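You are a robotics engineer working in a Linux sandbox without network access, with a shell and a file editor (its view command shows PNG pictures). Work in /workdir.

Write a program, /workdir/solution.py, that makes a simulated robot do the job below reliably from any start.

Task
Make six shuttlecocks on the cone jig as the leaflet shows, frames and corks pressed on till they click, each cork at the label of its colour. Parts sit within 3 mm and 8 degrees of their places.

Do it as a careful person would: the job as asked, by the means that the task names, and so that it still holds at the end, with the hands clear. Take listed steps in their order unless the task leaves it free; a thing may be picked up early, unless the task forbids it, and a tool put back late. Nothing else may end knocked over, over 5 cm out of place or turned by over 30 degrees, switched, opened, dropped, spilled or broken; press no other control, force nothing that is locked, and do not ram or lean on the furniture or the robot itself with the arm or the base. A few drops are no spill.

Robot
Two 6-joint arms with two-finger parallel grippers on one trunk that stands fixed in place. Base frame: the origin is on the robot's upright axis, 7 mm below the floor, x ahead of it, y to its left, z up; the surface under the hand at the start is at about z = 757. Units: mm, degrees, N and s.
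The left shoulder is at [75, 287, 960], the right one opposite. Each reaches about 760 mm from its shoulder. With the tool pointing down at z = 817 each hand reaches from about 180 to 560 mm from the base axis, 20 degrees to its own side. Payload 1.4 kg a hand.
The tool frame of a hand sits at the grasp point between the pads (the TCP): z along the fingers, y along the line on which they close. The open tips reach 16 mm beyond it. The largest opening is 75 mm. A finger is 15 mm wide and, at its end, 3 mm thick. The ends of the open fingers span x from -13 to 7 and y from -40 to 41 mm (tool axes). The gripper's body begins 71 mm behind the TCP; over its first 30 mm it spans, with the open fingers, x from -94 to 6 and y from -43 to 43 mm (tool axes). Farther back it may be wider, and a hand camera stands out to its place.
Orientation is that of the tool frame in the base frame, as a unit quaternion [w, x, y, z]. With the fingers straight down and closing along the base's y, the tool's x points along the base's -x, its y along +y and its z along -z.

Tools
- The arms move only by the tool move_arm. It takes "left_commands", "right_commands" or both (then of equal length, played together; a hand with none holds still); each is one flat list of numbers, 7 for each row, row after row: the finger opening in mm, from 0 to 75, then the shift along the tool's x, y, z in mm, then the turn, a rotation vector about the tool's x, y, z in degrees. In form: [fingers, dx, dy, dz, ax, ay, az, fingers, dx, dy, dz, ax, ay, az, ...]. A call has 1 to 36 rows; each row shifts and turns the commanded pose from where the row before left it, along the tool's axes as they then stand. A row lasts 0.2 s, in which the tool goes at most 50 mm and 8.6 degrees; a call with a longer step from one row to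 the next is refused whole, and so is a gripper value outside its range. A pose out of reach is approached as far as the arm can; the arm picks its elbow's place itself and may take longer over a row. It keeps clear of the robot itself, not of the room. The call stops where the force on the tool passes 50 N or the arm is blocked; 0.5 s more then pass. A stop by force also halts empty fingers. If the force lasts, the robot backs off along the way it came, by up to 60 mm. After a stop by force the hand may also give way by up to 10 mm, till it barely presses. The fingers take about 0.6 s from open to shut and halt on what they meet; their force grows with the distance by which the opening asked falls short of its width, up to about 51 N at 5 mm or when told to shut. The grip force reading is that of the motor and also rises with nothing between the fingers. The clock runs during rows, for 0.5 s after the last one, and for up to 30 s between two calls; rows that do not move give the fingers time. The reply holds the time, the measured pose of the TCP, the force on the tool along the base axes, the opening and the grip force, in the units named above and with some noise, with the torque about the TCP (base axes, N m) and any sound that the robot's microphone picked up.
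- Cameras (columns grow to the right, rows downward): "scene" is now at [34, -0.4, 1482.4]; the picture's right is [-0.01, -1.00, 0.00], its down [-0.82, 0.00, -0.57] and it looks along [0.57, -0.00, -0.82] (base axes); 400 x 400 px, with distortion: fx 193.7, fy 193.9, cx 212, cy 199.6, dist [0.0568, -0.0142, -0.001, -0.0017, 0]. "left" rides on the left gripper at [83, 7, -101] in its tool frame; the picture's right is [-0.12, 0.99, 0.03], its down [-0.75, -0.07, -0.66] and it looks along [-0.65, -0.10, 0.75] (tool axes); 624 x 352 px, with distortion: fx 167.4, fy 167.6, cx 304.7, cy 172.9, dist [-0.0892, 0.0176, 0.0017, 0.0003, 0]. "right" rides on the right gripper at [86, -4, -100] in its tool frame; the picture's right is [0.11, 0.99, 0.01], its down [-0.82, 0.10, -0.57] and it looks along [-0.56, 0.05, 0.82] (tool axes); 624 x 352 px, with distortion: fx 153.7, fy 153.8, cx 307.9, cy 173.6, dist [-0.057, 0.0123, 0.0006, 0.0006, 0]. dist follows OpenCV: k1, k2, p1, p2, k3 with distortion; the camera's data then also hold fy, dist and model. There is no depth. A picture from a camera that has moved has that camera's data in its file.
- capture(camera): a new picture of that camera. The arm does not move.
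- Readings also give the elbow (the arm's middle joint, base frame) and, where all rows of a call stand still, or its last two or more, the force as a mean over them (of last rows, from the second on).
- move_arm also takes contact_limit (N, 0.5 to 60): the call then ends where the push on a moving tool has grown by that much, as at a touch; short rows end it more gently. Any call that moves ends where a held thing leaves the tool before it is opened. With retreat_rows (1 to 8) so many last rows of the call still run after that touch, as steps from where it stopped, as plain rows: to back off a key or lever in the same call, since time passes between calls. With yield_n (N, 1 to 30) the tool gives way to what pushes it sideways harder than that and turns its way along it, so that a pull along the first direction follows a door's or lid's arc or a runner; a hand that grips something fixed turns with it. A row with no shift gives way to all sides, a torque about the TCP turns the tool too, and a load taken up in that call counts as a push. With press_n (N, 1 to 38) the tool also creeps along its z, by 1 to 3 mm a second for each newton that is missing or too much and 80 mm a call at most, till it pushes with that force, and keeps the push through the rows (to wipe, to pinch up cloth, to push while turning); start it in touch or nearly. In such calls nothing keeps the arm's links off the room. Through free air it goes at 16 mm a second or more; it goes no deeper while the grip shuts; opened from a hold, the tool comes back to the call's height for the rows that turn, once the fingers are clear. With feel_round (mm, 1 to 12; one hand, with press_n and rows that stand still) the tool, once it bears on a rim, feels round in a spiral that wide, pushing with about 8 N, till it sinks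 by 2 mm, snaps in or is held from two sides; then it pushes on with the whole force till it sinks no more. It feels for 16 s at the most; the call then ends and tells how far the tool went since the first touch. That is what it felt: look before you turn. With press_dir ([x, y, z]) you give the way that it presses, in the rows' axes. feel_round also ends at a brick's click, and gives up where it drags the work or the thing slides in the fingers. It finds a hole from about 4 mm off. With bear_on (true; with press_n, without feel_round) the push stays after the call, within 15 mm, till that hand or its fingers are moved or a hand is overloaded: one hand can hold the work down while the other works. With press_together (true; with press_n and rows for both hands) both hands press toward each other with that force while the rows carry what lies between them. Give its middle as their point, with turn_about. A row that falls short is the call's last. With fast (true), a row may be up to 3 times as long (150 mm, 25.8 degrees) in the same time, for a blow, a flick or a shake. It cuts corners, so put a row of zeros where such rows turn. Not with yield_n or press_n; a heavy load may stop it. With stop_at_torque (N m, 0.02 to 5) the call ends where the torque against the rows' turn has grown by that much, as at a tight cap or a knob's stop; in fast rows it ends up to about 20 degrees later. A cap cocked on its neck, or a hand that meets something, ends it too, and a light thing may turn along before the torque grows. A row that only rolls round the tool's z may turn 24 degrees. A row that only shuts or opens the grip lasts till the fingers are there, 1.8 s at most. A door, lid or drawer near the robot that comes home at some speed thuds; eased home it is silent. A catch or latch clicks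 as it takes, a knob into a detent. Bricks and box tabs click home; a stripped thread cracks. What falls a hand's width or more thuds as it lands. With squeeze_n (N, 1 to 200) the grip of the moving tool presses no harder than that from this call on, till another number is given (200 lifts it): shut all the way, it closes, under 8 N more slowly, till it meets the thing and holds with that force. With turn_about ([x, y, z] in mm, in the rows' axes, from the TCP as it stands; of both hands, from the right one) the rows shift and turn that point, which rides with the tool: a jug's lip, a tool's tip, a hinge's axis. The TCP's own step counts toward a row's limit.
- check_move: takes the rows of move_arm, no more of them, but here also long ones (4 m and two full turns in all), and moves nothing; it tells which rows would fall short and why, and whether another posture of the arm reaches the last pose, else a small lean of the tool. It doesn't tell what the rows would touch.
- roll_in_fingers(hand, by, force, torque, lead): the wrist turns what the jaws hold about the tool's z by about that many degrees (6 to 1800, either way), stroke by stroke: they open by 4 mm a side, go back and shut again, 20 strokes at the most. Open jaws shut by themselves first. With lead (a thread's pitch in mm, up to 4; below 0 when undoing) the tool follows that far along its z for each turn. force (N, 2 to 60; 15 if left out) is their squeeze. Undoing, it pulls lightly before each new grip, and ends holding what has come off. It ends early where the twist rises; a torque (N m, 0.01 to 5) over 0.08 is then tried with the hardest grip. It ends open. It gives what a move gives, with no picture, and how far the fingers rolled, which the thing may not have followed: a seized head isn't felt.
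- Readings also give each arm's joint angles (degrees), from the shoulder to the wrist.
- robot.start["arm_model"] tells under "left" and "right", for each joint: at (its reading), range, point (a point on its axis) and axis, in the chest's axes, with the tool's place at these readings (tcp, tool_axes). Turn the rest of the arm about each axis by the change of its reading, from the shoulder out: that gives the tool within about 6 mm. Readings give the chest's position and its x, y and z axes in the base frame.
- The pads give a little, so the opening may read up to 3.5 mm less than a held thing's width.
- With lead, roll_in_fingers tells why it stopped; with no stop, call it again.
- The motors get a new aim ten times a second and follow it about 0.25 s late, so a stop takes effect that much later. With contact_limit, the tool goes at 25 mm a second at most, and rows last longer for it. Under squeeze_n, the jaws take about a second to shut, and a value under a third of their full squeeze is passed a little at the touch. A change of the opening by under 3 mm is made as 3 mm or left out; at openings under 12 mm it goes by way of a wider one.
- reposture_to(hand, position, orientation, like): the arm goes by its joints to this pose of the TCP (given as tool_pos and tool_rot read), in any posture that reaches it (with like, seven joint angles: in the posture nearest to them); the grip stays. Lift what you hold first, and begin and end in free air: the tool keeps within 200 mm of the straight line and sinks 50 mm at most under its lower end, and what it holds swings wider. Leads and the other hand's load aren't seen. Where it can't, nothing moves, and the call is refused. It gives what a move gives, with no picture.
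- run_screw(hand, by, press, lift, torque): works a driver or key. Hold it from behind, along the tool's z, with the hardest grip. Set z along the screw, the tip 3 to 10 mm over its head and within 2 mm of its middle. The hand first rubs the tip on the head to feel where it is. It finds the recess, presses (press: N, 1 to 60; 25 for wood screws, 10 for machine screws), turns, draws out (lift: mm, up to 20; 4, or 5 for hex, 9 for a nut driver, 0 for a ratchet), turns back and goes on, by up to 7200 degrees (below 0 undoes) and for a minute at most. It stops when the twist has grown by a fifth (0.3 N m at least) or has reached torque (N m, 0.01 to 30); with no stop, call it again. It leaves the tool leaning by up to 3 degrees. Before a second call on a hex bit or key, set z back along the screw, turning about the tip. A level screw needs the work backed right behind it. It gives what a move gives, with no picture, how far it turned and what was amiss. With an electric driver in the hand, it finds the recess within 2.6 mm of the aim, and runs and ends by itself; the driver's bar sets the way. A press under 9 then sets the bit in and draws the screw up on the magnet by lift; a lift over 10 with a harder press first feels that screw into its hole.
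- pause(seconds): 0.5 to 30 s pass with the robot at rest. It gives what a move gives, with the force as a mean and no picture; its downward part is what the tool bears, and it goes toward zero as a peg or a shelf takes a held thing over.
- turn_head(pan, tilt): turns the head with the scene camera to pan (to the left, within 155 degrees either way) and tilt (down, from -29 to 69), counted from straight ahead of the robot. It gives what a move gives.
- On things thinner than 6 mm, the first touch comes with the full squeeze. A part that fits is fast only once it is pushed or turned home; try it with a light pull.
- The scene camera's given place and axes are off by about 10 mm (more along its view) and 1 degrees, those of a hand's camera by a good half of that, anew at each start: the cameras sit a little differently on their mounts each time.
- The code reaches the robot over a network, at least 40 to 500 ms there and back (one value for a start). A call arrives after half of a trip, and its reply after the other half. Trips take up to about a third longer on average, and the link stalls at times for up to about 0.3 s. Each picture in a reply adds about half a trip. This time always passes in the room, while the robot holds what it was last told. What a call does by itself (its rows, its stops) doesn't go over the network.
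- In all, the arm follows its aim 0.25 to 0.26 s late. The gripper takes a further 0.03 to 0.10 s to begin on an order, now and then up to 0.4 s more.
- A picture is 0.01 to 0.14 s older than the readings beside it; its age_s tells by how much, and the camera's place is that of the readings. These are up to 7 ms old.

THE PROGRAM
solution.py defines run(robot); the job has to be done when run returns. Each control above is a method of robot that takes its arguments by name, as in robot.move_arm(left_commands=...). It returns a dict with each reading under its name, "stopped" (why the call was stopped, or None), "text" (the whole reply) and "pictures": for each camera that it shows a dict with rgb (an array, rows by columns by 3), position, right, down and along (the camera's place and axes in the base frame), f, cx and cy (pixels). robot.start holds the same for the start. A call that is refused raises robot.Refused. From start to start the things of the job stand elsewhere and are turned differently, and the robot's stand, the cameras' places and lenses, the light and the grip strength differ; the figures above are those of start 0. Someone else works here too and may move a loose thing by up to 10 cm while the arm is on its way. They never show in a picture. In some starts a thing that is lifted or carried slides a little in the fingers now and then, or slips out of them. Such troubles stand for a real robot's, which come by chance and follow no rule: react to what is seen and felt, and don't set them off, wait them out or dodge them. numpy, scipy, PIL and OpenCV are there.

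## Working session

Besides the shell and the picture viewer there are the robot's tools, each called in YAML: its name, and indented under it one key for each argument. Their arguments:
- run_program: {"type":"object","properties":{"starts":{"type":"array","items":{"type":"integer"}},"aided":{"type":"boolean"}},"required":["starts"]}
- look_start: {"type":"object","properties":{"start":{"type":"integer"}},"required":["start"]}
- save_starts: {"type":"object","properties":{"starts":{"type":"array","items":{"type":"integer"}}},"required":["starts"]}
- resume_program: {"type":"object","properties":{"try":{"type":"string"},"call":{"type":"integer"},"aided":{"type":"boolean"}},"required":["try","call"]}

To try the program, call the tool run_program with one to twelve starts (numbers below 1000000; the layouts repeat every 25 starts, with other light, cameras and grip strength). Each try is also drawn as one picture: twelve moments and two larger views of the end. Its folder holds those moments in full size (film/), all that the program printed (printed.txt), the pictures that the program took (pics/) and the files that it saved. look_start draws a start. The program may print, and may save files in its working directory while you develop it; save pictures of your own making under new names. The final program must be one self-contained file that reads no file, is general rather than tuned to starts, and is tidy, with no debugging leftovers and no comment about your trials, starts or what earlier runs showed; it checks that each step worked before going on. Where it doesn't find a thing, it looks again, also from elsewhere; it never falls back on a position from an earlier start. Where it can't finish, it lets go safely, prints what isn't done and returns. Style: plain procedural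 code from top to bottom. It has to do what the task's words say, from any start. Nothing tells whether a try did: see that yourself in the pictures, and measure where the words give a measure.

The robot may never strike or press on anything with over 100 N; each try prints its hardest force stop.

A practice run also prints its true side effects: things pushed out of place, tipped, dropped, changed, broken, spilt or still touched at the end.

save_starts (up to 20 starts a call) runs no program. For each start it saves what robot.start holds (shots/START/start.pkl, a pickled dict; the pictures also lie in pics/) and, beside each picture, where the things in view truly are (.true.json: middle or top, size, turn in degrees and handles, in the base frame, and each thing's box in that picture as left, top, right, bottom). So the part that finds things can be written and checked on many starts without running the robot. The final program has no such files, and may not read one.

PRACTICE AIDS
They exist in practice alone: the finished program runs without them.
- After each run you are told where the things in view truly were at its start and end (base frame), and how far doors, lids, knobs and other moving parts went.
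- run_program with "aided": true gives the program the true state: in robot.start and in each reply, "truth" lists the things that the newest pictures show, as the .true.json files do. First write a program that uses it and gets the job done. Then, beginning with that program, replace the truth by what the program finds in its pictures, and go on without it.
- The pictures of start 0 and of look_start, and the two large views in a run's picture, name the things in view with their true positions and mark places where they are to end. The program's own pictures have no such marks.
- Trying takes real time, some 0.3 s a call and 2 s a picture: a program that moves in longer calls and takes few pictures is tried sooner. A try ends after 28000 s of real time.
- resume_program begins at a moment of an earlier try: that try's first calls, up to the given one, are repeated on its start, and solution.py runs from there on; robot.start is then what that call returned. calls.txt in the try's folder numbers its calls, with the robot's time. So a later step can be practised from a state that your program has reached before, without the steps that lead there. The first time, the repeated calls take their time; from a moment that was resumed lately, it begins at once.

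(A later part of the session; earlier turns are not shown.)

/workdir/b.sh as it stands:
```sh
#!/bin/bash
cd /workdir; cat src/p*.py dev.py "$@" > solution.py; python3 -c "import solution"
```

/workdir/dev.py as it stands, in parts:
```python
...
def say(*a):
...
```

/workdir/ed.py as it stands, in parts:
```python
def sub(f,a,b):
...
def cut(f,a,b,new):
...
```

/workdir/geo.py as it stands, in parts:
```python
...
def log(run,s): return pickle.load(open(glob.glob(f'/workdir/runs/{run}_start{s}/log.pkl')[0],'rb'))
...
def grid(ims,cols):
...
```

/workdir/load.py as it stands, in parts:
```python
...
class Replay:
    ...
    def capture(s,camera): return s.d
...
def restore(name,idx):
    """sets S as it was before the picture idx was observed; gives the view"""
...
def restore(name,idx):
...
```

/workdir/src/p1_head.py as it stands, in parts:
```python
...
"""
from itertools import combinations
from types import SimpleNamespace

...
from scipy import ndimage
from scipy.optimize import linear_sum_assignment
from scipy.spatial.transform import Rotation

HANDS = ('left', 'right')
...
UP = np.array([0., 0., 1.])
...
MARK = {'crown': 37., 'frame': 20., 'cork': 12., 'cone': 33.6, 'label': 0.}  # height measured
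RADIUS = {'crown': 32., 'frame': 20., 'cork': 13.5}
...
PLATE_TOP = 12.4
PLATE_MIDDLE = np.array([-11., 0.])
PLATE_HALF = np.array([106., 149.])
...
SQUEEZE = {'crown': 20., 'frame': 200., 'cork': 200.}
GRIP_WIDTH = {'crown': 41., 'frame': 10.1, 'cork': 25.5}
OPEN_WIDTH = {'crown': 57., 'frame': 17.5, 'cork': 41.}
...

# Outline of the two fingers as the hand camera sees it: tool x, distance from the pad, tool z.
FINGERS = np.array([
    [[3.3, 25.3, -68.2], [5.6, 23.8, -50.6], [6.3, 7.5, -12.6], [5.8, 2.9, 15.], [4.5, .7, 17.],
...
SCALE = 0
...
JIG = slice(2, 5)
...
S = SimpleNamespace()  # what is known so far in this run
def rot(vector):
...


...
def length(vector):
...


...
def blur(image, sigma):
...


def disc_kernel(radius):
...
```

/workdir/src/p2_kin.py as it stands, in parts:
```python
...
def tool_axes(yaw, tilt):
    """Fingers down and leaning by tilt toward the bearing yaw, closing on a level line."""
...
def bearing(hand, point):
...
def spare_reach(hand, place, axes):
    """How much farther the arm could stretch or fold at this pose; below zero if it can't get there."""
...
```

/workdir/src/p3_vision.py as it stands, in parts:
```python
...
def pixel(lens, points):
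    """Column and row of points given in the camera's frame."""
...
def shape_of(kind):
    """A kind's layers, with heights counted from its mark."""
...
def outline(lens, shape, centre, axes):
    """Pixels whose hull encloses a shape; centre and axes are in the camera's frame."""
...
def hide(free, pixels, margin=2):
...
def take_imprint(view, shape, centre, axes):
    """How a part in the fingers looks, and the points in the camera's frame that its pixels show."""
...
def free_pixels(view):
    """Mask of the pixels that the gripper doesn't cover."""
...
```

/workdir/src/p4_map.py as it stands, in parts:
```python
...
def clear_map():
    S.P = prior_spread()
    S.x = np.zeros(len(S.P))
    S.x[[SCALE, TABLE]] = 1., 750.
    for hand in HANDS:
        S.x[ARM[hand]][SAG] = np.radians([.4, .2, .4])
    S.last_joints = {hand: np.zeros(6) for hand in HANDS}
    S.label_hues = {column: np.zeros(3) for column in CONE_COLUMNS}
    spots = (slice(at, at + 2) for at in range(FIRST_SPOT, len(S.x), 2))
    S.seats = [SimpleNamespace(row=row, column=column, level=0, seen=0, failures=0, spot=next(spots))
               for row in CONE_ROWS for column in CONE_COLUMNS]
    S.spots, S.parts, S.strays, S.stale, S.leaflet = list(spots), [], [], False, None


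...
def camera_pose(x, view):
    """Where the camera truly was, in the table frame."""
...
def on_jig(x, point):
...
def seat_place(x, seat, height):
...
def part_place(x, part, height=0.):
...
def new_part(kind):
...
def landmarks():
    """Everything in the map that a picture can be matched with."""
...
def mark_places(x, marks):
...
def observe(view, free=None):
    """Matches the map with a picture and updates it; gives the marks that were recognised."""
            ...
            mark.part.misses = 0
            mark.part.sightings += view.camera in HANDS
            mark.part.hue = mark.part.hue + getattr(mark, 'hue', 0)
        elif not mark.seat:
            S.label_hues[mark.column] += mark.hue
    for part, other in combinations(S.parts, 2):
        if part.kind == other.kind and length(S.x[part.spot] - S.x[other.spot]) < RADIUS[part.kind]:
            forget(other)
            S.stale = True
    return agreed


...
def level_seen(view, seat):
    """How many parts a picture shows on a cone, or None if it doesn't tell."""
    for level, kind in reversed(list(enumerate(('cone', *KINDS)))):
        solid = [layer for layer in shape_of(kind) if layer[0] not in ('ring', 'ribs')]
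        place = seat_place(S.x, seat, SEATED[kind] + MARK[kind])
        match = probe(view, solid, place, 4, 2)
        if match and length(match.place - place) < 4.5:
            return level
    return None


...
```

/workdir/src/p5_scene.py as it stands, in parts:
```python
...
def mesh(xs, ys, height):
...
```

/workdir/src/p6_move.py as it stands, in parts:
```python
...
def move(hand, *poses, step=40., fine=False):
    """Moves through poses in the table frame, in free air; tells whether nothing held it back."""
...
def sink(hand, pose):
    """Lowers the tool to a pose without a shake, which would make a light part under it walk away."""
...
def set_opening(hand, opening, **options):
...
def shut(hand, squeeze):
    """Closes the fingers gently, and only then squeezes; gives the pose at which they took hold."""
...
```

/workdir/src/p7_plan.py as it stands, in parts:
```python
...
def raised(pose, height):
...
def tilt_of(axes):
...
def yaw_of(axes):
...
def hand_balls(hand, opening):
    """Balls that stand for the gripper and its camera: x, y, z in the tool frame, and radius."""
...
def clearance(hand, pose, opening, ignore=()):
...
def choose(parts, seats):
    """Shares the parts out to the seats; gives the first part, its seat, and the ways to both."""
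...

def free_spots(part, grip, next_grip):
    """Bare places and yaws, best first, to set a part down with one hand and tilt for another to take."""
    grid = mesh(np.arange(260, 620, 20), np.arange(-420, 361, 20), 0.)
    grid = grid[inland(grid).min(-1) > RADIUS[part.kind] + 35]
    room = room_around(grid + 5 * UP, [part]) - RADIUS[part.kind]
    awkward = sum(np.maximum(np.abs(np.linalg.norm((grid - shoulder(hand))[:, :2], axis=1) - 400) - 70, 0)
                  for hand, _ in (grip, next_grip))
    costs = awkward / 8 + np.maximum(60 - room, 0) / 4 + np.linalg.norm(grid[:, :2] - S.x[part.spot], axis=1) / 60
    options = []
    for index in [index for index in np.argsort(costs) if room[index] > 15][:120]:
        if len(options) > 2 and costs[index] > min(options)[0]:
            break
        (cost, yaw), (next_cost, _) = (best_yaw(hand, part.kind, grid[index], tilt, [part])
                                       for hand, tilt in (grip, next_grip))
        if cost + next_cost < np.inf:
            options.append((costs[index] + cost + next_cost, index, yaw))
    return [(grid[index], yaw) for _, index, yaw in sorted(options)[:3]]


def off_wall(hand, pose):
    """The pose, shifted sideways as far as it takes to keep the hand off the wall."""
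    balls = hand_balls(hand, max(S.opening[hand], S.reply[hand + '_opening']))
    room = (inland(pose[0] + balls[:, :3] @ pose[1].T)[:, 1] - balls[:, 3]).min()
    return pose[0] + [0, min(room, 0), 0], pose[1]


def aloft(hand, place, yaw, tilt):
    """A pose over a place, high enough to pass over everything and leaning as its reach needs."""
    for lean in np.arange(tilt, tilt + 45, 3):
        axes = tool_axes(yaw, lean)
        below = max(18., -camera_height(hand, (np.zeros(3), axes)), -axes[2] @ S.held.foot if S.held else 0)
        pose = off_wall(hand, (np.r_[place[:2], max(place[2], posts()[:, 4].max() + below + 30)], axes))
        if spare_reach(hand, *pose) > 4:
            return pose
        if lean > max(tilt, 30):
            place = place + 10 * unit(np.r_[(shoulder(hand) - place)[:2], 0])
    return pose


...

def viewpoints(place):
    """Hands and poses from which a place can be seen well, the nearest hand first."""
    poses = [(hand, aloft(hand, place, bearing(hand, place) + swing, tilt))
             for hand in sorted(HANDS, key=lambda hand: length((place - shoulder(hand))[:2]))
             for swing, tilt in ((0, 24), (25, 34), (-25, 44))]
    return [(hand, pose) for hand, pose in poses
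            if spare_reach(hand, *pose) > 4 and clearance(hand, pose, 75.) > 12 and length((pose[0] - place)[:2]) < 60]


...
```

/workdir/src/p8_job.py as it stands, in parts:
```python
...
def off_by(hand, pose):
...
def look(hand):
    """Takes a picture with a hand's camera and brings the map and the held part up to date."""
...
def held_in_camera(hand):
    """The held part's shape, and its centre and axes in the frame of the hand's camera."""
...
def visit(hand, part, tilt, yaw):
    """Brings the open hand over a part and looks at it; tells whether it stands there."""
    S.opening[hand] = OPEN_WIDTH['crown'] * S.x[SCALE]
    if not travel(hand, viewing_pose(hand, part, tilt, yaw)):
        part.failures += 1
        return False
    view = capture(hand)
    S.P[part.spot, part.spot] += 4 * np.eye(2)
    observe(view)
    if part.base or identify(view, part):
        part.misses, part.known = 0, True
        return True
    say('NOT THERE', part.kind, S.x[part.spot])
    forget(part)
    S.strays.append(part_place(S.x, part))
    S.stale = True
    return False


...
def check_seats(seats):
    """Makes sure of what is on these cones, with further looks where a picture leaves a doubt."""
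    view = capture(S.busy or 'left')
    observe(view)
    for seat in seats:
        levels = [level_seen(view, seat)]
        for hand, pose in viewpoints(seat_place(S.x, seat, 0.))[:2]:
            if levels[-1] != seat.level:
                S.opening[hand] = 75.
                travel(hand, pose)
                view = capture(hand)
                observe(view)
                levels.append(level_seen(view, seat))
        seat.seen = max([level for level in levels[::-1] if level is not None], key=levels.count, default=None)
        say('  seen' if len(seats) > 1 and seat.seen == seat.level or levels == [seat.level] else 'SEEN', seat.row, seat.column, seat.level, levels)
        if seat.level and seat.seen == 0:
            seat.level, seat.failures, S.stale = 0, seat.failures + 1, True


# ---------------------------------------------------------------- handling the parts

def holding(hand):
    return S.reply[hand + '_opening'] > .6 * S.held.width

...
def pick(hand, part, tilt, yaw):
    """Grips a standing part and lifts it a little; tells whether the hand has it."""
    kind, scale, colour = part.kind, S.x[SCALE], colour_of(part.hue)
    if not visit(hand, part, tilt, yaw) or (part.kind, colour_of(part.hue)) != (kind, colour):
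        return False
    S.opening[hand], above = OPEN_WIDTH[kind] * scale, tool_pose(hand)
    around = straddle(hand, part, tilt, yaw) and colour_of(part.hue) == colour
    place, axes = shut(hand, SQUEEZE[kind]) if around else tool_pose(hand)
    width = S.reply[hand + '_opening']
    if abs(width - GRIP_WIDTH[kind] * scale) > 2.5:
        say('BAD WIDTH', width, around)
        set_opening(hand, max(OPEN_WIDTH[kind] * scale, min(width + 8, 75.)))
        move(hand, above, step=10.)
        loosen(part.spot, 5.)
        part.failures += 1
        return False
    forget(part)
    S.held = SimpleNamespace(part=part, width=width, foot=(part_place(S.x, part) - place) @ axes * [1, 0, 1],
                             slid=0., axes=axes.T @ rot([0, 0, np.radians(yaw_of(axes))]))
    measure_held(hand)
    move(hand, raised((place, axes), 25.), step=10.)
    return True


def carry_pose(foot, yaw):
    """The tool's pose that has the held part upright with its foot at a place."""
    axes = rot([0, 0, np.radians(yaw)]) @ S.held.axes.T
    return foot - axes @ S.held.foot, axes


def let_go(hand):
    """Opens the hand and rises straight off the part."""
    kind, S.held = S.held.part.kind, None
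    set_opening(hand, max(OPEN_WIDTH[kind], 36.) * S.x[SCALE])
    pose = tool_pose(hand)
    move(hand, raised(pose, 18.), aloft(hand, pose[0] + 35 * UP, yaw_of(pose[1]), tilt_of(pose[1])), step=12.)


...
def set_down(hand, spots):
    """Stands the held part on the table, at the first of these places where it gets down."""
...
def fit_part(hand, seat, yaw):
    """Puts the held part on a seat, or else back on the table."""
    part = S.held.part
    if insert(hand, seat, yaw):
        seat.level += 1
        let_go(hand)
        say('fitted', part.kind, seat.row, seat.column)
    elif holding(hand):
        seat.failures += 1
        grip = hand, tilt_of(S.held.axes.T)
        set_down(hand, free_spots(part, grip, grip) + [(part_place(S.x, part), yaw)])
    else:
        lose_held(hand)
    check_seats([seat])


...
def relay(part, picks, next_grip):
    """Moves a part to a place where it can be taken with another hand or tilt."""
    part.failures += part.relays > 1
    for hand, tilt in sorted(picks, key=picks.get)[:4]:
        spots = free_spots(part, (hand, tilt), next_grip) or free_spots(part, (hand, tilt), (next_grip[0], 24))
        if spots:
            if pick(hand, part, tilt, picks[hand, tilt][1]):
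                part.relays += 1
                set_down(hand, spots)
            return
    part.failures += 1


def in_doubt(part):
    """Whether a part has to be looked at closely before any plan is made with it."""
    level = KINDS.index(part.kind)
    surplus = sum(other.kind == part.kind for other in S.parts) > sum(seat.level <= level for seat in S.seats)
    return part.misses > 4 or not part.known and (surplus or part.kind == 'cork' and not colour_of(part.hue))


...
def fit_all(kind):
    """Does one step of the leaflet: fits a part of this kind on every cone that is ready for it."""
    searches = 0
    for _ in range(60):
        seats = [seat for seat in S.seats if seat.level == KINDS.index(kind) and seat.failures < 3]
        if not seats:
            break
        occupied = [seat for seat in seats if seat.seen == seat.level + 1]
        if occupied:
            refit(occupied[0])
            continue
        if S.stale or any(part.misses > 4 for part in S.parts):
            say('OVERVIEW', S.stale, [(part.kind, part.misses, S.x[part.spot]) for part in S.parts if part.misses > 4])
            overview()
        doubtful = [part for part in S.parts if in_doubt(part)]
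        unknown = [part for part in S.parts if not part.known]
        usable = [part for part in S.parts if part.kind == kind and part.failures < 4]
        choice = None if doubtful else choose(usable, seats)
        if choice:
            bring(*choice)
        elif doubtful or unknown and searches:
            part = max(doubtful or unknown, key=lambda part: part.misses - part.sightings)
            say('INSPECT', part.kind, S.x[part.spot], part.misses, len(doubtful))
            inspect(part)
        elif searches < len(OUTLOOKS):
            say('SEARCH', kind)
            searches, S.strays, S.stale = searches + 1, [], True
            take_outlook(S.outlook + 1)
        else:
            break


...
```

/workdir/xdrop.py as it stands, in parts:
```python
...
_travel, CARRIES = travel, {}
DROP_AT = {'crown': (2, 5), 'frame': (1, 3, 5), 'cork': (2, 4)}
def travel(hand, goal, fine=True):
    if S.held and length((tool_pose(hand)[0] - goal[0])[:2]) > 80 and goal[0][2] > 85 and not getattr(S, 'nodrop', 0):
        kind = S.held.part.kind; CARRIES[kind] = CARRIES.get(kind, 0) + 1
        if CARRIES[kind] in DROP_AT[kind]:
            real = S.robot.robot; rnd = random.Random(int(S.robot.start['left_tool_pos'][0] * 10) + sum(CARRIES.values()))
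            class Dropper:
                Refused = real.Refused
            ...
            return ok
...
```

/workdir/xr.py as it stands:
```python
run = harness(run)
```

```bash
cd /workdir && cat src/p2_kin.py | sed -n 1,110p; cat ed.py; cat t79.py; cat all.sh nn.sh
```

```text
# ---------------------------------------------------------------- kinematics

def shoulder(hand):
    return np.array([60., 300. * SIDE[hand], SHOULDER_HEIGHT])


def tool_axes(yaw, tilt):
    """Fingers down and leaning by tilt toward the bearing yaw, closing on a level line."""
    return rot([0, 0, np.radians(yaw)]) @ rot([0, np.radians(180 - tilt), 0])


def bearing(hand, point):
    way = point[:2] - shoulder(hand)[:2]
    return np.degrees(np.arctan2(way[1], way[0]))


def chain(hand, q):
    """For six joint angles in radians: the joints' pivots and axes, and the tool's pose."""
    swing = rot([0, 0, q[0]])
    upper = swing @ rot([0, q[1], 0])
    fore = upper @ rot([0, q[2] - np.pi / 2, 0])
    wrist = fore @ rot([0, q[3] - np.pi / 2, 0])
    flange = wrist @ rot([q[4], 0, 0]) @ rot([0, 0, q[5]])
    pivots = np.cumsum([shoulder(hand), 20 * swing[:, 0], UPPER_ARM * upper[:, 2], fore @ FOREARM,
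                        -WRIST * wrist[:, 2], np.zeros(3)], 0)
    hinges = np.array([UP, swing[:, 1], swing[:, 1], swing[:, 1], wrist[:, 0], flange[:, 2]])
    return pivots, hinges, pivots[-1] + flange @ WRIST_TO_TCP, flange @ FLIP


def forward(hand, q):
    return chain(hand, q)[2:]


def jacobian(hand, q, point):
    """How a point that rides on the tool shifts, and how the tool turns, with each joint."""
    pivots, hinges = chain(hand, q)[:2]
    return np.hstack([np.cross(hinges, point - pivots), hinges]).T


def inverse(hand, place, axes):
    """Joint angles for a tool pose in the base frame, and the reach left over."""
    flange = axes @ FLIP
    w = place - flange @ WRIST_TO_TCP - shoulder(hand)
    swing = np.arctan2(w[1], w[0])
    m = rot([0, 0, -swing]) @ flange
    pitch = np.arctan2(m[0, 2], m[2, 2])
    out, up = np.hypot(w[0], w[1]) - 20 + WRIST * np.sin(pitch), w[2] + WRIST * np.cos(pitch)
    fore, span = length(FOREARM), np.hypot(out, up)
    bend = np.arccos(np.clip((span ** 2 - UPPER_ARM ** 2 - fore ** 2) / (2 * UPPER_ARM * fore), -1, 1))
    lift = np.arctan2(out, up) - np.arctan2(fore * np.sin(bend), UPPER_ARM + fore * np.cos(bend))
    elbow = bend + STRAIGHT_ELBOW
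    q = np.array([swing, lift, elbow, pitch + np.pi - lift - elbow,
                  -np.arcsin(np.clip(m[1, 2], -1, 1)), np.arctan2(m[1, 0], m[1, 1])])
    return q, UPPER_ARM + fore - span


def read_joints(hand, reply):
    a = reply[hand + '_joint angles']
    side = SIDE[hand]
    return np.radians([-side * a[0], a[1], a[3], a[4], side * (a[5] - 90), side * a[6]])


def read_pose(hand, reply):
    w, x, y, z = reply[hand + '_tool_rot']
    return np.array(reply[hand + '_tool_pos'], float), Rotation.from_quat([x, y, z, w]).as_matrix()


def joint_errors(x, hand, q):
    """By how much the true joint angles differ from the readings q."""
    errors = x[ARM[hand]]
    loads = np.array([np.sin(q[1]), np.cos(q[1] + q[2] - np.pi / 2) - 1, np.sin(q[1] + q[2] + q[3])])
    trim = np.linalg.lstsq(jacobian(hand, q, shoulder(hand)), errors[BASE], rcond=None)[0]
    trim *= TRIM_LIMIT / max(TRIM_LIMIT, np.abs(trim).max())
    return errors[JOINTS] + errors[PLAY] + np.r_[0, errors[SAG] * loads, 0, 0] + trim


def corrected(x, hand, q, place, axes):
    """The true tool pose in the table frame, for a pose as it is read at the joint angles q."""
    read_place, read_axes = forward(hand, q)
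    true_place, true_axes = forward(hand, q + joint_errors(x, hand, q))
    return place - read_place + true_place - x[TABLE] * UP, true_axes @ read_axes.T @ axes


def joints_for(hand, place, axes):
    """The joint readings at which the tool truly has a pose, and the reach left over."""
    true_q, spare = inverse(hand, place + S.x[TABLE] * UP, axes)
    q = true_q.copy()
    for _ in range(5):
        q[2] = max(q[2], STRAIGHT_ELBOW + .05)
        q = true_q - joint_errors(S.x, hand, q)
    return q, spare


def as_read(hand, place, axes):
    """What the readings will say when the tool truly has this pose in the table frame."""
    return forward(hand, joints_for(hand, place, axes)[0])


def tool_pose(hand):
    return corrected(S.x, hand, read_joints(hand, S.reply), *read_pose(hand, S.reply))


def spare_reach(hand, place, axes):
    """How much farther the arm could stretch or fold at this pose; below zero if it can't get there."""
    q, spare = joints_for(hand, place, axes)
    if np.any(np.abs(q) > JOINT_LIMITS):
        return -100.
    return min(spare, 64 * max(q[2] - STRAIGHT_ELBOW, 0) ** 2, 4 + 200 * (JOINT_LIMITS[2] - q[2]))


def sub(f,a,b):
    f=__import__('glob').glob('/workdir/src/'+f+'*')[0] if f[0]=='p' else f
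    s=open(f).read(); assert s.count(a)==1,(f,s.count(a),a); open(f,'w').write(s.replace(a,b))
def cut(f,a,b,new):
    import glob; f=glob.glob('/workdir/src/'+f+'*')[0]; s=open(f).read(); i=s.index(a); j=s.index(b,i) if b else len(s); open(f,'w').write(s[:i]+new+s[j:])
exec(open('/workdir/load.py').read())
import re,sys
ims=[]
for f in sorted(glob.glob('runs/%s*/notes.txt'%sys.argv[1])):
    n=f.split('/')[1]; L=rlog(n); P=picfiles(n,L); last=-99; out=[]
    for m in re.finditer(r'\[(\d+)\] DROPVIEW (\w+) \[([^\]]*)\]',open(f).read()):
        i=int(m[1]); xy=np.array(m[3].split(),float)
        if i-last<8: continue
        last=i
        sc=lambda rng: next(L[j][2]['truth'] for j in rng if L[j][0]=='capture' and L[j][1]['camera']=='scene')
        A,B=sc(range(i,-1,-1)),sc(range(i,len(L)))
        new=[t for t in B if m[2] in t['name'] and not any(u['name']==t['name'] and length(np.subtract(u['centre'],t['centre']))<2 for u in A)]
        restore(n,i)
        new=[t for t in new if t['tilt']>3 or min(length(seat_place(S.x,s,0.)[:2]-t['centre'][:2]) for s in S.seats)>15]
        t=min(new,key=lambda t:length(t['centre'][:2]-xy[:2]),default=None)
        out.append('%s%d '%(m[2][:2],i)+('t%d z%d d%d'%(t['tilt'],t['centre'][2]-S.x[TABLE],length(t['centre'][:2]-xy[:2])) if t else '?'))
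        im=cv2.imread(P[i])[::-1,::-1][60:,112:512]; im=cv2.resize(im,None,fx=.62,fy=.62,interpolation=cv2.INTER_AREA); cv2.putText(im,n[-3:]+out[-1],(3,14),0,.45,(0,255,255),1); ims.append(im)
    print(n,' | '.join(out))
cv2.imwrite('v/a.png',grid(ims,7))
#!/bin/bash
for d in /workdir/runs/$1_*; do n=$(basename $d); echo "== $n $(cat $d/printed.txt)"; /workdir/nn.sh $n ${2:-70} | paste -sd';' | sed 's/  */ /g'; done
#!/bin/bash
# unusual notes only
/workdir/n.sh $1 | sed "s/[][,()']//g; s/  */ /g" | grep -vE '^[0-9]+ (peck 0|lowered|FEW MARKS 1|OVERVIEW True *$|calibrated|seen|END|overview 6 6 6 0|hover|held|fitted|pick|press [0-9.]+ True|set down.*True)' | cut -c1-${2:-130}
```

```bash
cd /workdir && cat > e13.py <<'E'
from ed import sub, cut
sub('p1', "from itertools import combinations\n", "from itertools import combinations, product\n")
sub('p1', "import linear_sum_assignment\n", "import linear_sum_assignment, minimize\n")
sub('p1', """
# Outline of the two fingers""", """
# Parts that have fallen: the leans at which they come to rest, each with a step for its headings,
# and the height and the opening for gripping them.
LEANS = ((0, 360), (20, 45), (40, 24), (106, 15), (145, 24), (180, 360))
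WAIST = {'crown': 35., 'frame': 34., 'cork': 11.}
WIDE_OPEN = {'crown': 58., 'frame': 42., 'cork': 40.}

# Outline of the two fingers""")
sub('p4', "        if match and length(match.place - place) < 4.5:\n", "        if match and length(match.place - place) < 4.5 and (kind == 'cork' or match.likeness > .2):\n")
sub('p4', "    S.spots, S.parts, S.strays, S.stale, S.leaflet = list(spots), [], [], False, None\n",
 "    S.spots, S.parts, S.strays, S.leaflet = list(spots), [], [], None\n    S.stale = S.amiss = False  # whether a part may have moved, and whether one may have fallen\n")
s=open('src/p5_scene.py').read().rstrip('\n')+'''


# ---------------------------------------------------------------- finding parts that have fallen

def leaning(heading, lean):
    return rot([0, 0, np.radians(heading)]) @ rot([0, np.radians(lean), 0])


def depth_of(kind, axis):
    """How far the lowest point of a part lies under its mark when its axis points this way."""
    rings = [ring for layer in shape_of(kind) for ring in (layer[1:3], layer[3:5])]
    return max(radius * length(axis[:2]) - height * axis[2] for radius, height in rings) * S.x[SCALE]


def ground_under(places):
    """The points of the jig's plate or of the table that lie under places."""
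    on_plate = (places - on_jig(S.x, np.r_[PLATE_MIDDLE, 0])) @ rot([0, 0, S.x[JIG][2]]) / S.x[SCALE]
    return np.c_[places[:, :2], np.all(np.abs(on_plate[:, :2]) < PLATE_HALF, 1) * PLATE_TOP * S.x[SCALE]]


def unmapped_edges(view):
    """A picture's edges, as vectors toward their pale side, without those of the mapped parts."""
    (eye, axes), free, marks = camera_pose(S.x, view), free_pixels(view), landmarks()
    for mark, place in zip(marks, mark_places(S.x, marks)):
        if (mark.part and mark.part.sightings or mark.seat and mark.seat.level) and (place - eye) @ axes[:, 2] > 20:
            hide(free, outline(view.lens, mark.shape, (place - eye) @ axes, axes.T))
    image = np.log(blur(cv2.morphologyEx(view.rgb.min(2), cv2.MORPH_CLOSE, disc_kernel(2)), 1.3) + 12)
    slopes = np.dstack(np.gradient(image)[::-1])
    slopes *= (free / np.hypot(np.linalg.norm(slopes, axis=2), .04))[..., None]
    return SimpleNamespace(lens=view.lens, eye=eye, axes=axes, slopes=slopes)


def contour_match(sights, kind, places, axes):
    """How clearly pictures show a part's contour, for each of some places close to one another."""
    scores = np.zeros(len(places))
    for sight in sights:
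        centres = (places - sight.eye) @ sight.axes
        middle = centres.mean(0)
        hull = cv2.convexHull(np.float32(outline(sight.lens, shape_of(kind), middle, sight.axes.T @ axes)))[:, 0]
        sides = np.tile(np.roll(hull, -1, 0) - hull, (3, 1))
        lengths = np.linalg.norm(sides, axis=1) + 1e-6
        points = np.tile(hull, (3, 1)) + sides * np.repeat([[.17], [.5], [.83]], len(hull), 0)
        points = np.float32(points + pixel(sight.lens, centres)[:, None] - pixel(sight.lens, middle))
        inward = (cv2.remap(sight.slopes, points, None, cv2.INTER_LINEAR) * sides[:, ::-1]) @ [-1, 1] / lengths
        scores += np.maximum(inward, 0) ** 3 @ lengths / lengths.sum() * (middle[2] > 30) / len(sights)
    return scores


def refine(sights, kind, place, axes):
    """Shifts and turns a fallen part till its contour matches the pictures best."""
    def posed(change):
        return place + change[:3], axes @ rot(np.r_[change[3:] / 25, 0])

    def misfit(change):
        new_place, new_axes = posed(change)
        return 2e-4 * change @ change - contour_match(sights, kind, new_place[None], new_axes)[0]

    best = minimize(misfit, np.zeros(5), method='Nelder-Mead', options=dict(initial_simplex=3 * np.eye(6, 5), xatol=.1))
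    return SimpleNamespace(kind=kind, score=-best.fun, place=posed(best.x)[0], axes=posed(best.x)[1])


def find_fallen(sights, kind, around, reach):
    """The place and the axes of a part that best explain the unmapped edges near a place."""
    options, near = [], mesh(*[np.arange(-14, 15, 2)] * 2, 0).reshape(-1, 3)
    for tile in mesh(*[np.arange(-reach, reach + 1, 30)] * 2, 0).reshape(-1, 3):
        ground = ground_under(around + tile + near)
        for lean, step in LEANS[:1] if kind == 'cork' else LEANS:
            for axes in (leaning(heading, lean) for heading in range(0, 360, step)):
                places = ground + depth_of(kind, axes[:, 2]) * UP
                scores = contour_match(sights, kind, places, axes)
                options.append((scores.max(), places[np.argmax(scores)], axes))
    options.sort(key=lambda option: -option[0])
    return max((refine(sights, kind, place, axes) for _, place, axes in options[:12]), key=lambda fallen: fallen.score)


'''
open('src/p5_scene.py','w').write(s)

sub('p7', '''def off_wall(hand, pose):''', '''def drawn_back(pose, distance):
    return pose[0] - distance * pose[1][:, 2], pose[1]


def righting_grips(fallen):
    """Grips on a fallen part, best first, each with the tilt that holds the part most nearly upright."""
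    kind, (x, y, z), grips = fallen.kind, fallen.axes[:, 2], []
    axes = leaning(np.degrees(np.arctan2(y, x)), np.degrees(np.arctan2(np.hypot(x, y), z)))
    waist = fallen.place + (WAIST[kind] - MARK[kind]) * S.x[SCALE] * axes[:, 2]
    waist[2] = max(waist[2], ground_under(waist[None])[0, 2] + 12)
    below = [seat for seat in S.seats if length((seat_place(S.x, seat, 0.) - waist)[:2]) < 25]
    for hand, spin, slant in product(HANDS, range(0, 360, 15), range(-180, 180, 8)):
        turn, tilt = axes @ tool_axes(spin, slant), int(np.clip(slant, -36, 52))
        pose, opening = drawn_back((waist, turn), 9.), min((WIDE_OPEN[kind] + 16 * (abs(slant) > 110)) * S.x[SCALE], 75)
        spare = min(spare_reach(hand, *drawn_back(pose, way)) for way in (0, 40)) if turn[2, 2] < -.5 else 0
        if spare > 4:
            balls = hand_balls(hand, opening)
            room = min((pose[0][2] + balls[:, :3] @ turn[2] - balls[:, 3]).min(),
                       *(clearance(hand, drawn_back(pose, way), opening, below) for way in (0, 20, 40)))
            swing = (yaw_of(turn) - bearing(hand, waist) + 180) % 360 - 180
            cost = (abs(slant - tilt) / 4 + abs(slant - 16) / 30 + abs(swing) / 30 + 8 * abs(turn[2, 1])
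                    + .7 * max(10 - room, 0) + .25 * max(26 - spare, 0))
            if room > 1:
                grips.append(SimpleNamespace(hand=hand, pose=pose, opening=opening, tilt=tilt, cost=cost))
    return sorted(grips, key=lambda grip: grip.cost)


def off_wall(hand, pose):''')
sub('p7', "    for lean in np.arange(tilt, tilt + 45, 3):\n", "    for lean in np.arange(tilt, max(tilt, 12) + 45, 3):\n")
sub('p7', "-axes[2] @ S.held.foot if S.held else 0)\n", "held_depth(axes) if S.held else 0)\n")
sub('p7', '''def aloft(hand''', '''def held_depth(axes):
    """How far the rim of the held part's foot reaches under the TCP."""
    return RADIUS[S.held.part.kind] * length(axes[:2] @ S.held.axes[:, 2]) - axes[2] @ S.held.foot


def aloft(hand''')
sub('p7', '''def viewpoints(place):
    """Hands and poses from which a place can be seen well, the nearest hand first."""''', '''def viewpoints(place, angles):
    """Hands and poses for looking at a place with these swings and tilts, the nearest hand first."""''')
sub('p7', "for swing, tilt in ((0, 24), (25, 34), (-25, 44))]", "for swing, tilt in angles]")
sub('p8', "viewpoints(seat_place(S.x, seat, 0.))[:2]", "viewpoints(seat_place(S.x, seat, 0.), ((0, 24), (25, 34), (-25, 44)))[:2]")
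sub('p8', "    S.strays.append(part_place(S.x, part))\n    S.stale = True\n", "    S.strays.append(part_place(S.x, part))\n    S.stale = S.amiss = True\n")
sub('p8', '''

# ---------------------------------------------------------------- handling the parts
''', '''

def sights_of(place):
    """Looks down on a place from three sides; gives the edges in the pictures that the map lacks."""
    sights = []
    for hand, pose in viewpoints(np.r_[place[:2], 120.], ((-35, 14), (0, 0), (35, 14)))[:3]:
        S.opening[hand] = 75.
        travel(hand, pose)
        view = capture(hand)
        observe(view)
        sights.append(unmapped_edges(view))
    return sights


# ---------------------------------------------------------------- handling the parts
''')
sub('p8', '''    S.held = SimpleNamespace(part=part, width=width, foot=(part_place(S.x, part) - place) @ axes * [1, 0, 1],
                             slid=0., axes=axes.T @ rot([0, 0, np.radians(yaw_of(axes))]))
''', '''    carry = rot([0, 0, -np.radians(yaw_of(axes))]) @ axes
    S.held = SimpleNamespace(part=part, width=width, foot=(part_place(S.x, part) - place) @ axes * [1, 0, 1],
                             slid=0., axes=carry.T, carry=carry)
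''')
sub('p8', "np.radians(yaw)]) @ S.held.axes.T\n", "np.radians(yaw)]) @ S.held.carry\n")
sub('p8', "tilt_of(S.held.axes.T)", "tilt_of(S.held.carry)")
sub('p8', '''    kind, S.held = S.held.part.kind, None
    set_opening(hand, max(OPEN_WIDTH[kind], 36.) * S.x[SCALE])
''', '''    held, S.held = S.held, None
    set_opening(hand, np.clip(held.width + 14, max(OPEN_WIDTH[held.part.kind], 36.) * S.x[SCALE], 75))
''')
sub('p8', "    S.stale = True\n    let_go(hand)\n", "    S.stale = S.amiss = True\n    let_go(hand)\n")
sub('p8', '''def in_doubt(part):''', '''def take_fallen(part, fallen, grip):
    """Grips a fallen part and lifts it; tells whether the hand has it."""
    hand, above = grip.hand, drawn_back(grip.pose, 40.)
    look(hand)
    move(hand, above, step=10., fine=True)
    sink(hand, grip.pose)
    place, axes = shut(hand, SQUEEZE['crown'])
    width = S.reply[hand + '_opening']
    say('TAKE', hand, tilt_of(axes), yaw_of(axes) - bearing(hand, place), axes[2, 1], grip.tilt, width, off_by(hand, grip.pose))
    if width < .6 * GRIP_WIDTH[part.kind]:
        set_opening(hand, grip.opening)
        move(hand, above, step=10.)
        return False
    foot = fallen.place - MARK[part.kind] * S.x[SCALE] * fallen.axes[:, 2]
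    S.held = SimpleNamespace(part=part, width=width, foot=(foot - place) @ axes, slid=0.,
                             axes=axes.T @ fallen.axes, carry=tool_axes(0, grip.tilt))
    S.held.imprint = take_imprint(capture(hand), *held_in_camera(hand))
    move(hand, raised((place, axes), 50.), step=10.)
    return True


def stand_up(fallen):
    """Sets a fallen part down on a bare place of the table, as nearly upright as one grip allows."""
    kind, part = fallen.kind, new_part(fallen.kind)
    S.strays = [stray for stray in S.strays if length((stray - fallen.place)[:2]) > 60]
    for grip in righting_grips(fallen)[:3]:
        spots = free_spots(part, fallen.place, (grip.hand, grip.tilt), (grip.hand, 16))
        S.opening[grip.hand] = grip.opening
        if spots and travel(grip.hand, drawn_back(grip.pose, 40.)):
            if take_fallen(part, fallen, grip):
                axis = S.held.carry @ S.held.axes[:, 2]
                rise = depth_of(kind, axis) - MARK[kind] * S.x[SCALE] * axis[2]
                set_down(grip.hand, [(foot + rise * UP, yaw) for foot, yaw in spots])
            return True
    say('NO GRIP')
    return False


def rescue(kind):
    """Looks for a fallen part at the unexplained spots and on the jig; tells whether it tackled one."""
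    areas = [(stray, 30) for stray in S.strays] + [(on_jig(S.x, [-11., y, 0]), 120) for y in (70, -70)]
    for place, reach in areas:
        fallen = find_fallen(sights_of(place), kind, place, reach)
        say('FALLEN?', kind, fallen.score, fallen.place, fallen.axes[:, 2] * 100)
        if fallen.score > .3 and length((fallen.place - place)[:2]) > 30:
            fallen = find_fallen(sights_of(fallen.place), kind, fallen.place, 30)
            say('FALLEN', kind, fallen.score, fallen.place, fallen.axes[:, 2] * 100)
        if fallen.score > .45 and stand_up(fallen):
            return True
    return False


def in_doubt(part):''')
sub('p7', '''def free_spots(part, grip, next_grip):''', '''def free_spots(part, near, grip, next_grip):''')
sub('p7', "np.linalg.norm(grid[:, :2] - S.x[part.spot], axis=1) / 60", "np.linalg.norm(grid - near, axis=1) / 60")
sub('p8', "        set_down(hand, free_spots(part, grip, grip) + [(part_place(S.x, part), yaw)])\n", "        set_down(hand, free_spots(part, origin, grip, grip) + [(origin, yaw)])\n")
sub('p8', "        grip = hand, tilt_of(S.held.carry)\n", "        origin, grip = part_place(S.x, part), (hand, tilt_of(S.held.carry))\n")
sub('p8', """    part.failures += part.relays > 1
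    for hand, tilt in sorted(picks, key=picks.get)[:4]:
        spots = free_spots(part, (hand, tilt), next_grip) or free_spots(part, (hand, tilt), (next_grip[0], 24))
""", """    origin = part_place(S.x, part)
    part.failures += part.relays > 1
    for hand, tilt in sorted(picks, key=picks.get)[:4]:
        spots = (free_spots(part, origin, (hand, tilt), next_grip)
                 or free_spots(part, origin, (hand, tilt), (next_grip[0], 24)))
""")
sub('p8', "    searches = 0\n", "    searches = rescues = 0\n")
sub('p8', """        choice = None if doubtful else choose(usable, seats)
""", """        if S.amiss and not doubtful and len(usable) < len(seats) and rescues < 8:
            S.amiss, S.stale, rescues = rescue(kind), True, rescues + 1
            continue
        choice = None if doubtful else choose(usable, seats)
""")
sub('p8', "            searches, S.strays, S.stale = searches + 1, [], True\n", "            searches, S.strays, S.stale, S.amiss = searches + 1, [], True, not searches\n")
E
python3 e13.py && python3 - <<'E'
s=open('/workdir/xdrop.py').read(); open('/workdir/xdrop.py','w').write(s.replace("DROP_AT = {'crown': (2, 5), 'frame': (1, 3, 5), 'cork': (2, 4)}","DROP_AT = {'crown': (2, 6), 'frame': (1, 5), 'cork': (3,)}").replace("not getattr(S, 'nodrop', 0)","abs((S.held.carry @ S.held.axes)[2, 2] - 1) < 1e-9"))
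E
./b.sh xdrop.py xr.py && cat > t84.py <<'E'
import builtins; builtins.say=print
from load import *
import time
for run,i,kind in (('037_start336',723,'frame'),('037_start338',718,'crown')):
    idx=[j for j in restore(run,None) if j<=i+3][-3:]; sights=[]
    for j in idx:
        v=restore(run,j); observe(v); sights.append(unmapped_edges(v))
    t=time.time(); f=find_fallen(sights,kind,on_jig(S.x,[-11,-30,0]),120); print(time.time()-t,f.score,f.place,f.axes[:,2])
    t=time.time(); G=righting_grips(f); print(time.time()-t,len(G))
    for g in G[:4]: print(g.hand,g.tilt,round(g.cost,1),round(tilt_of(g.pose[1])),round(yaw_of(g.pose[1])-bearing(g.hand,g.pose[0])),g.pose[1][2,1].round(2),free_spots(new_part(kind),f.place,(g.hand,g.tilt),(g.hand,16))[:1])
for t in (-36,52): print(free_spots(new_part(kind),f.place,('left',t),('left',16)))
E
python3 t84.py
```

```text
12.79369831085205 0.6633813833629828 [468.86306768 138.14109894  26.18629909] [-0.96065065 -0.18921731 -0.20333996]
0.5024781227111816 0
18.35133123397827 0.5014406531477273 [427.68720384  68.76143637  32.6791346 ] [-0.66137729  0.62824084 -0.40974814]
0.5811598300933838 2
left -36 25.8 14 -11 0.0 [(array([260., -80.,   0.]), np.float64(12.75854060106002))]
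left -36 27.9 6 -11 0.0 [(array([260., -80.,   0.]), np.float64(12.75854060106002))]
[(array([260., -80.,   0.]), np.float64(12.75854060106002)), (array([260., -60.,   0.]), np.float64(14.054604099077139)), (array([400., 360.,   0.]), np.float64(-64.99202019855866))]
[(array([440., 360.,   0.]), np.float64(8.972626614896393)), (array([420., 360.,   0.]), np.float64(9.462322208025617)), (array([260., -80.,   0.]), np.float64(-92.24145939893998))]
```

```bash
cd /workdir && cat > e14.py <<'E'
from ed import sub, cut
cut('p7', "    for hand, spin, slant in product(", "    return sorted(grips", '''    for hand, spin, slant, gap in product(HANDS, range(0, 360, 15), range(-180, 180, 8), (16, 7)):
        turn, tilt = axes @ tool_axes(spin, slant), int(np.clip(slant, -36, 52))
        pose = drawn_back((waist, turn), 9.)
        spare = min(spare_reach(hand, *drawn_back(pose, way)) for way in (0, 40)) if turn[2, 2] < -.5 else 0
        if spare > 4:
            opening = min((2 * RADIUS[kind] if abs(slant) > 110 else GIRTH[kind]) * S.x[SCALE] + gap, 75.)
            balls = hand_balls(hand, opening)
            room = min((pose[0][2] + balls[:, :3] @ turn[2] - balls[:, 3]).min(),
                       *(clearance(hand, drawn_back(pose, way), opening, below) for way in (0, 20, 40)))
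            swing = (yaw_of(turn) - bearing(hand, waist) + 180) % 360 - 180
            cost = (abs(slant - tilt) / 4 + (abs(slant - 16) + abs(swing)) / 30 + 8 * abs(turn[2, 1]) - gap / 2
                    + .7 * max(10 - room, 0) + 2 * max(3 - room, 0) + .25 * max(26 - spare, 0))
            if room > -2:
                grips.append(SimpleNamespace(hand=hand, pose=pose, opening=opening, tilt=tilt, cost=cost))
''')
sub('p1', "WIDE_OPEN = {'crown': 58., 'frame': 42., 'cork': 40.}", "GIRTH = {'crown': 42., 'frame': 26., 'cork': 26.}")
sub('p1', "# and the height and the opening for gripping them.", "# and the height at which they are gripped, with their width there.")
E
python3 e14.py && python3 t84.py | cut -c1-100 && ./b.sh xdrop.py xr.py
```

```text
12.71333622932434 0.6633813833629828 [468.86306768 138.14109894  26.18629909] [-0.96065065 -0.189217
1.0003714561462402 18
right -36 21.8 50 -34 0.25 [(array([320., -20.,   0.]), np.float64(122.12109639666146))]
left -36 21.9 50 38 0.25 [(array([400., 320.,   0.]), np.float64(-71.6335393365702))]
right -36 24.2 42 -34 0.25 [(array([320., -20.,   0.]), np.float64(122.12109639666146))]
left -36 24.3 42 37 0.25 [(array([400., 320.,   0.]), np.float64(-71.6335393365702))]
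20.420531749725342 0.5014406531477273 [427.68720384  68.76143637  32.6791346 ] [-0.66137729  0.62824
1.154879093170166 24
left -36 19.9 14 -11 0.0 [(array([260., -80.,   0.]), np.float64(12.75854060106002))]
left -36 20.5 22 -11 0.0 [(array([260., -80.,   0.]), np.float64(12.75854060106002))]
left -36 20.6 14 -11 0.0 [(array([260., -80.,   0.]), np.float64(12.75854060106002))]
left -36 20.7 23 -5 0.24 [(array([260., -80.,   0.]), np.float64(12.75854060106002))]
[(array([260., -80.,   0.]), np.float64(12.75854060106002)), (array([260., -60.,   0.]), np.float64(
[(array([440., 360.,   0.]), np.float64(8.972626614896393)), (array([420., 360.,   0.]), np.float64(
```

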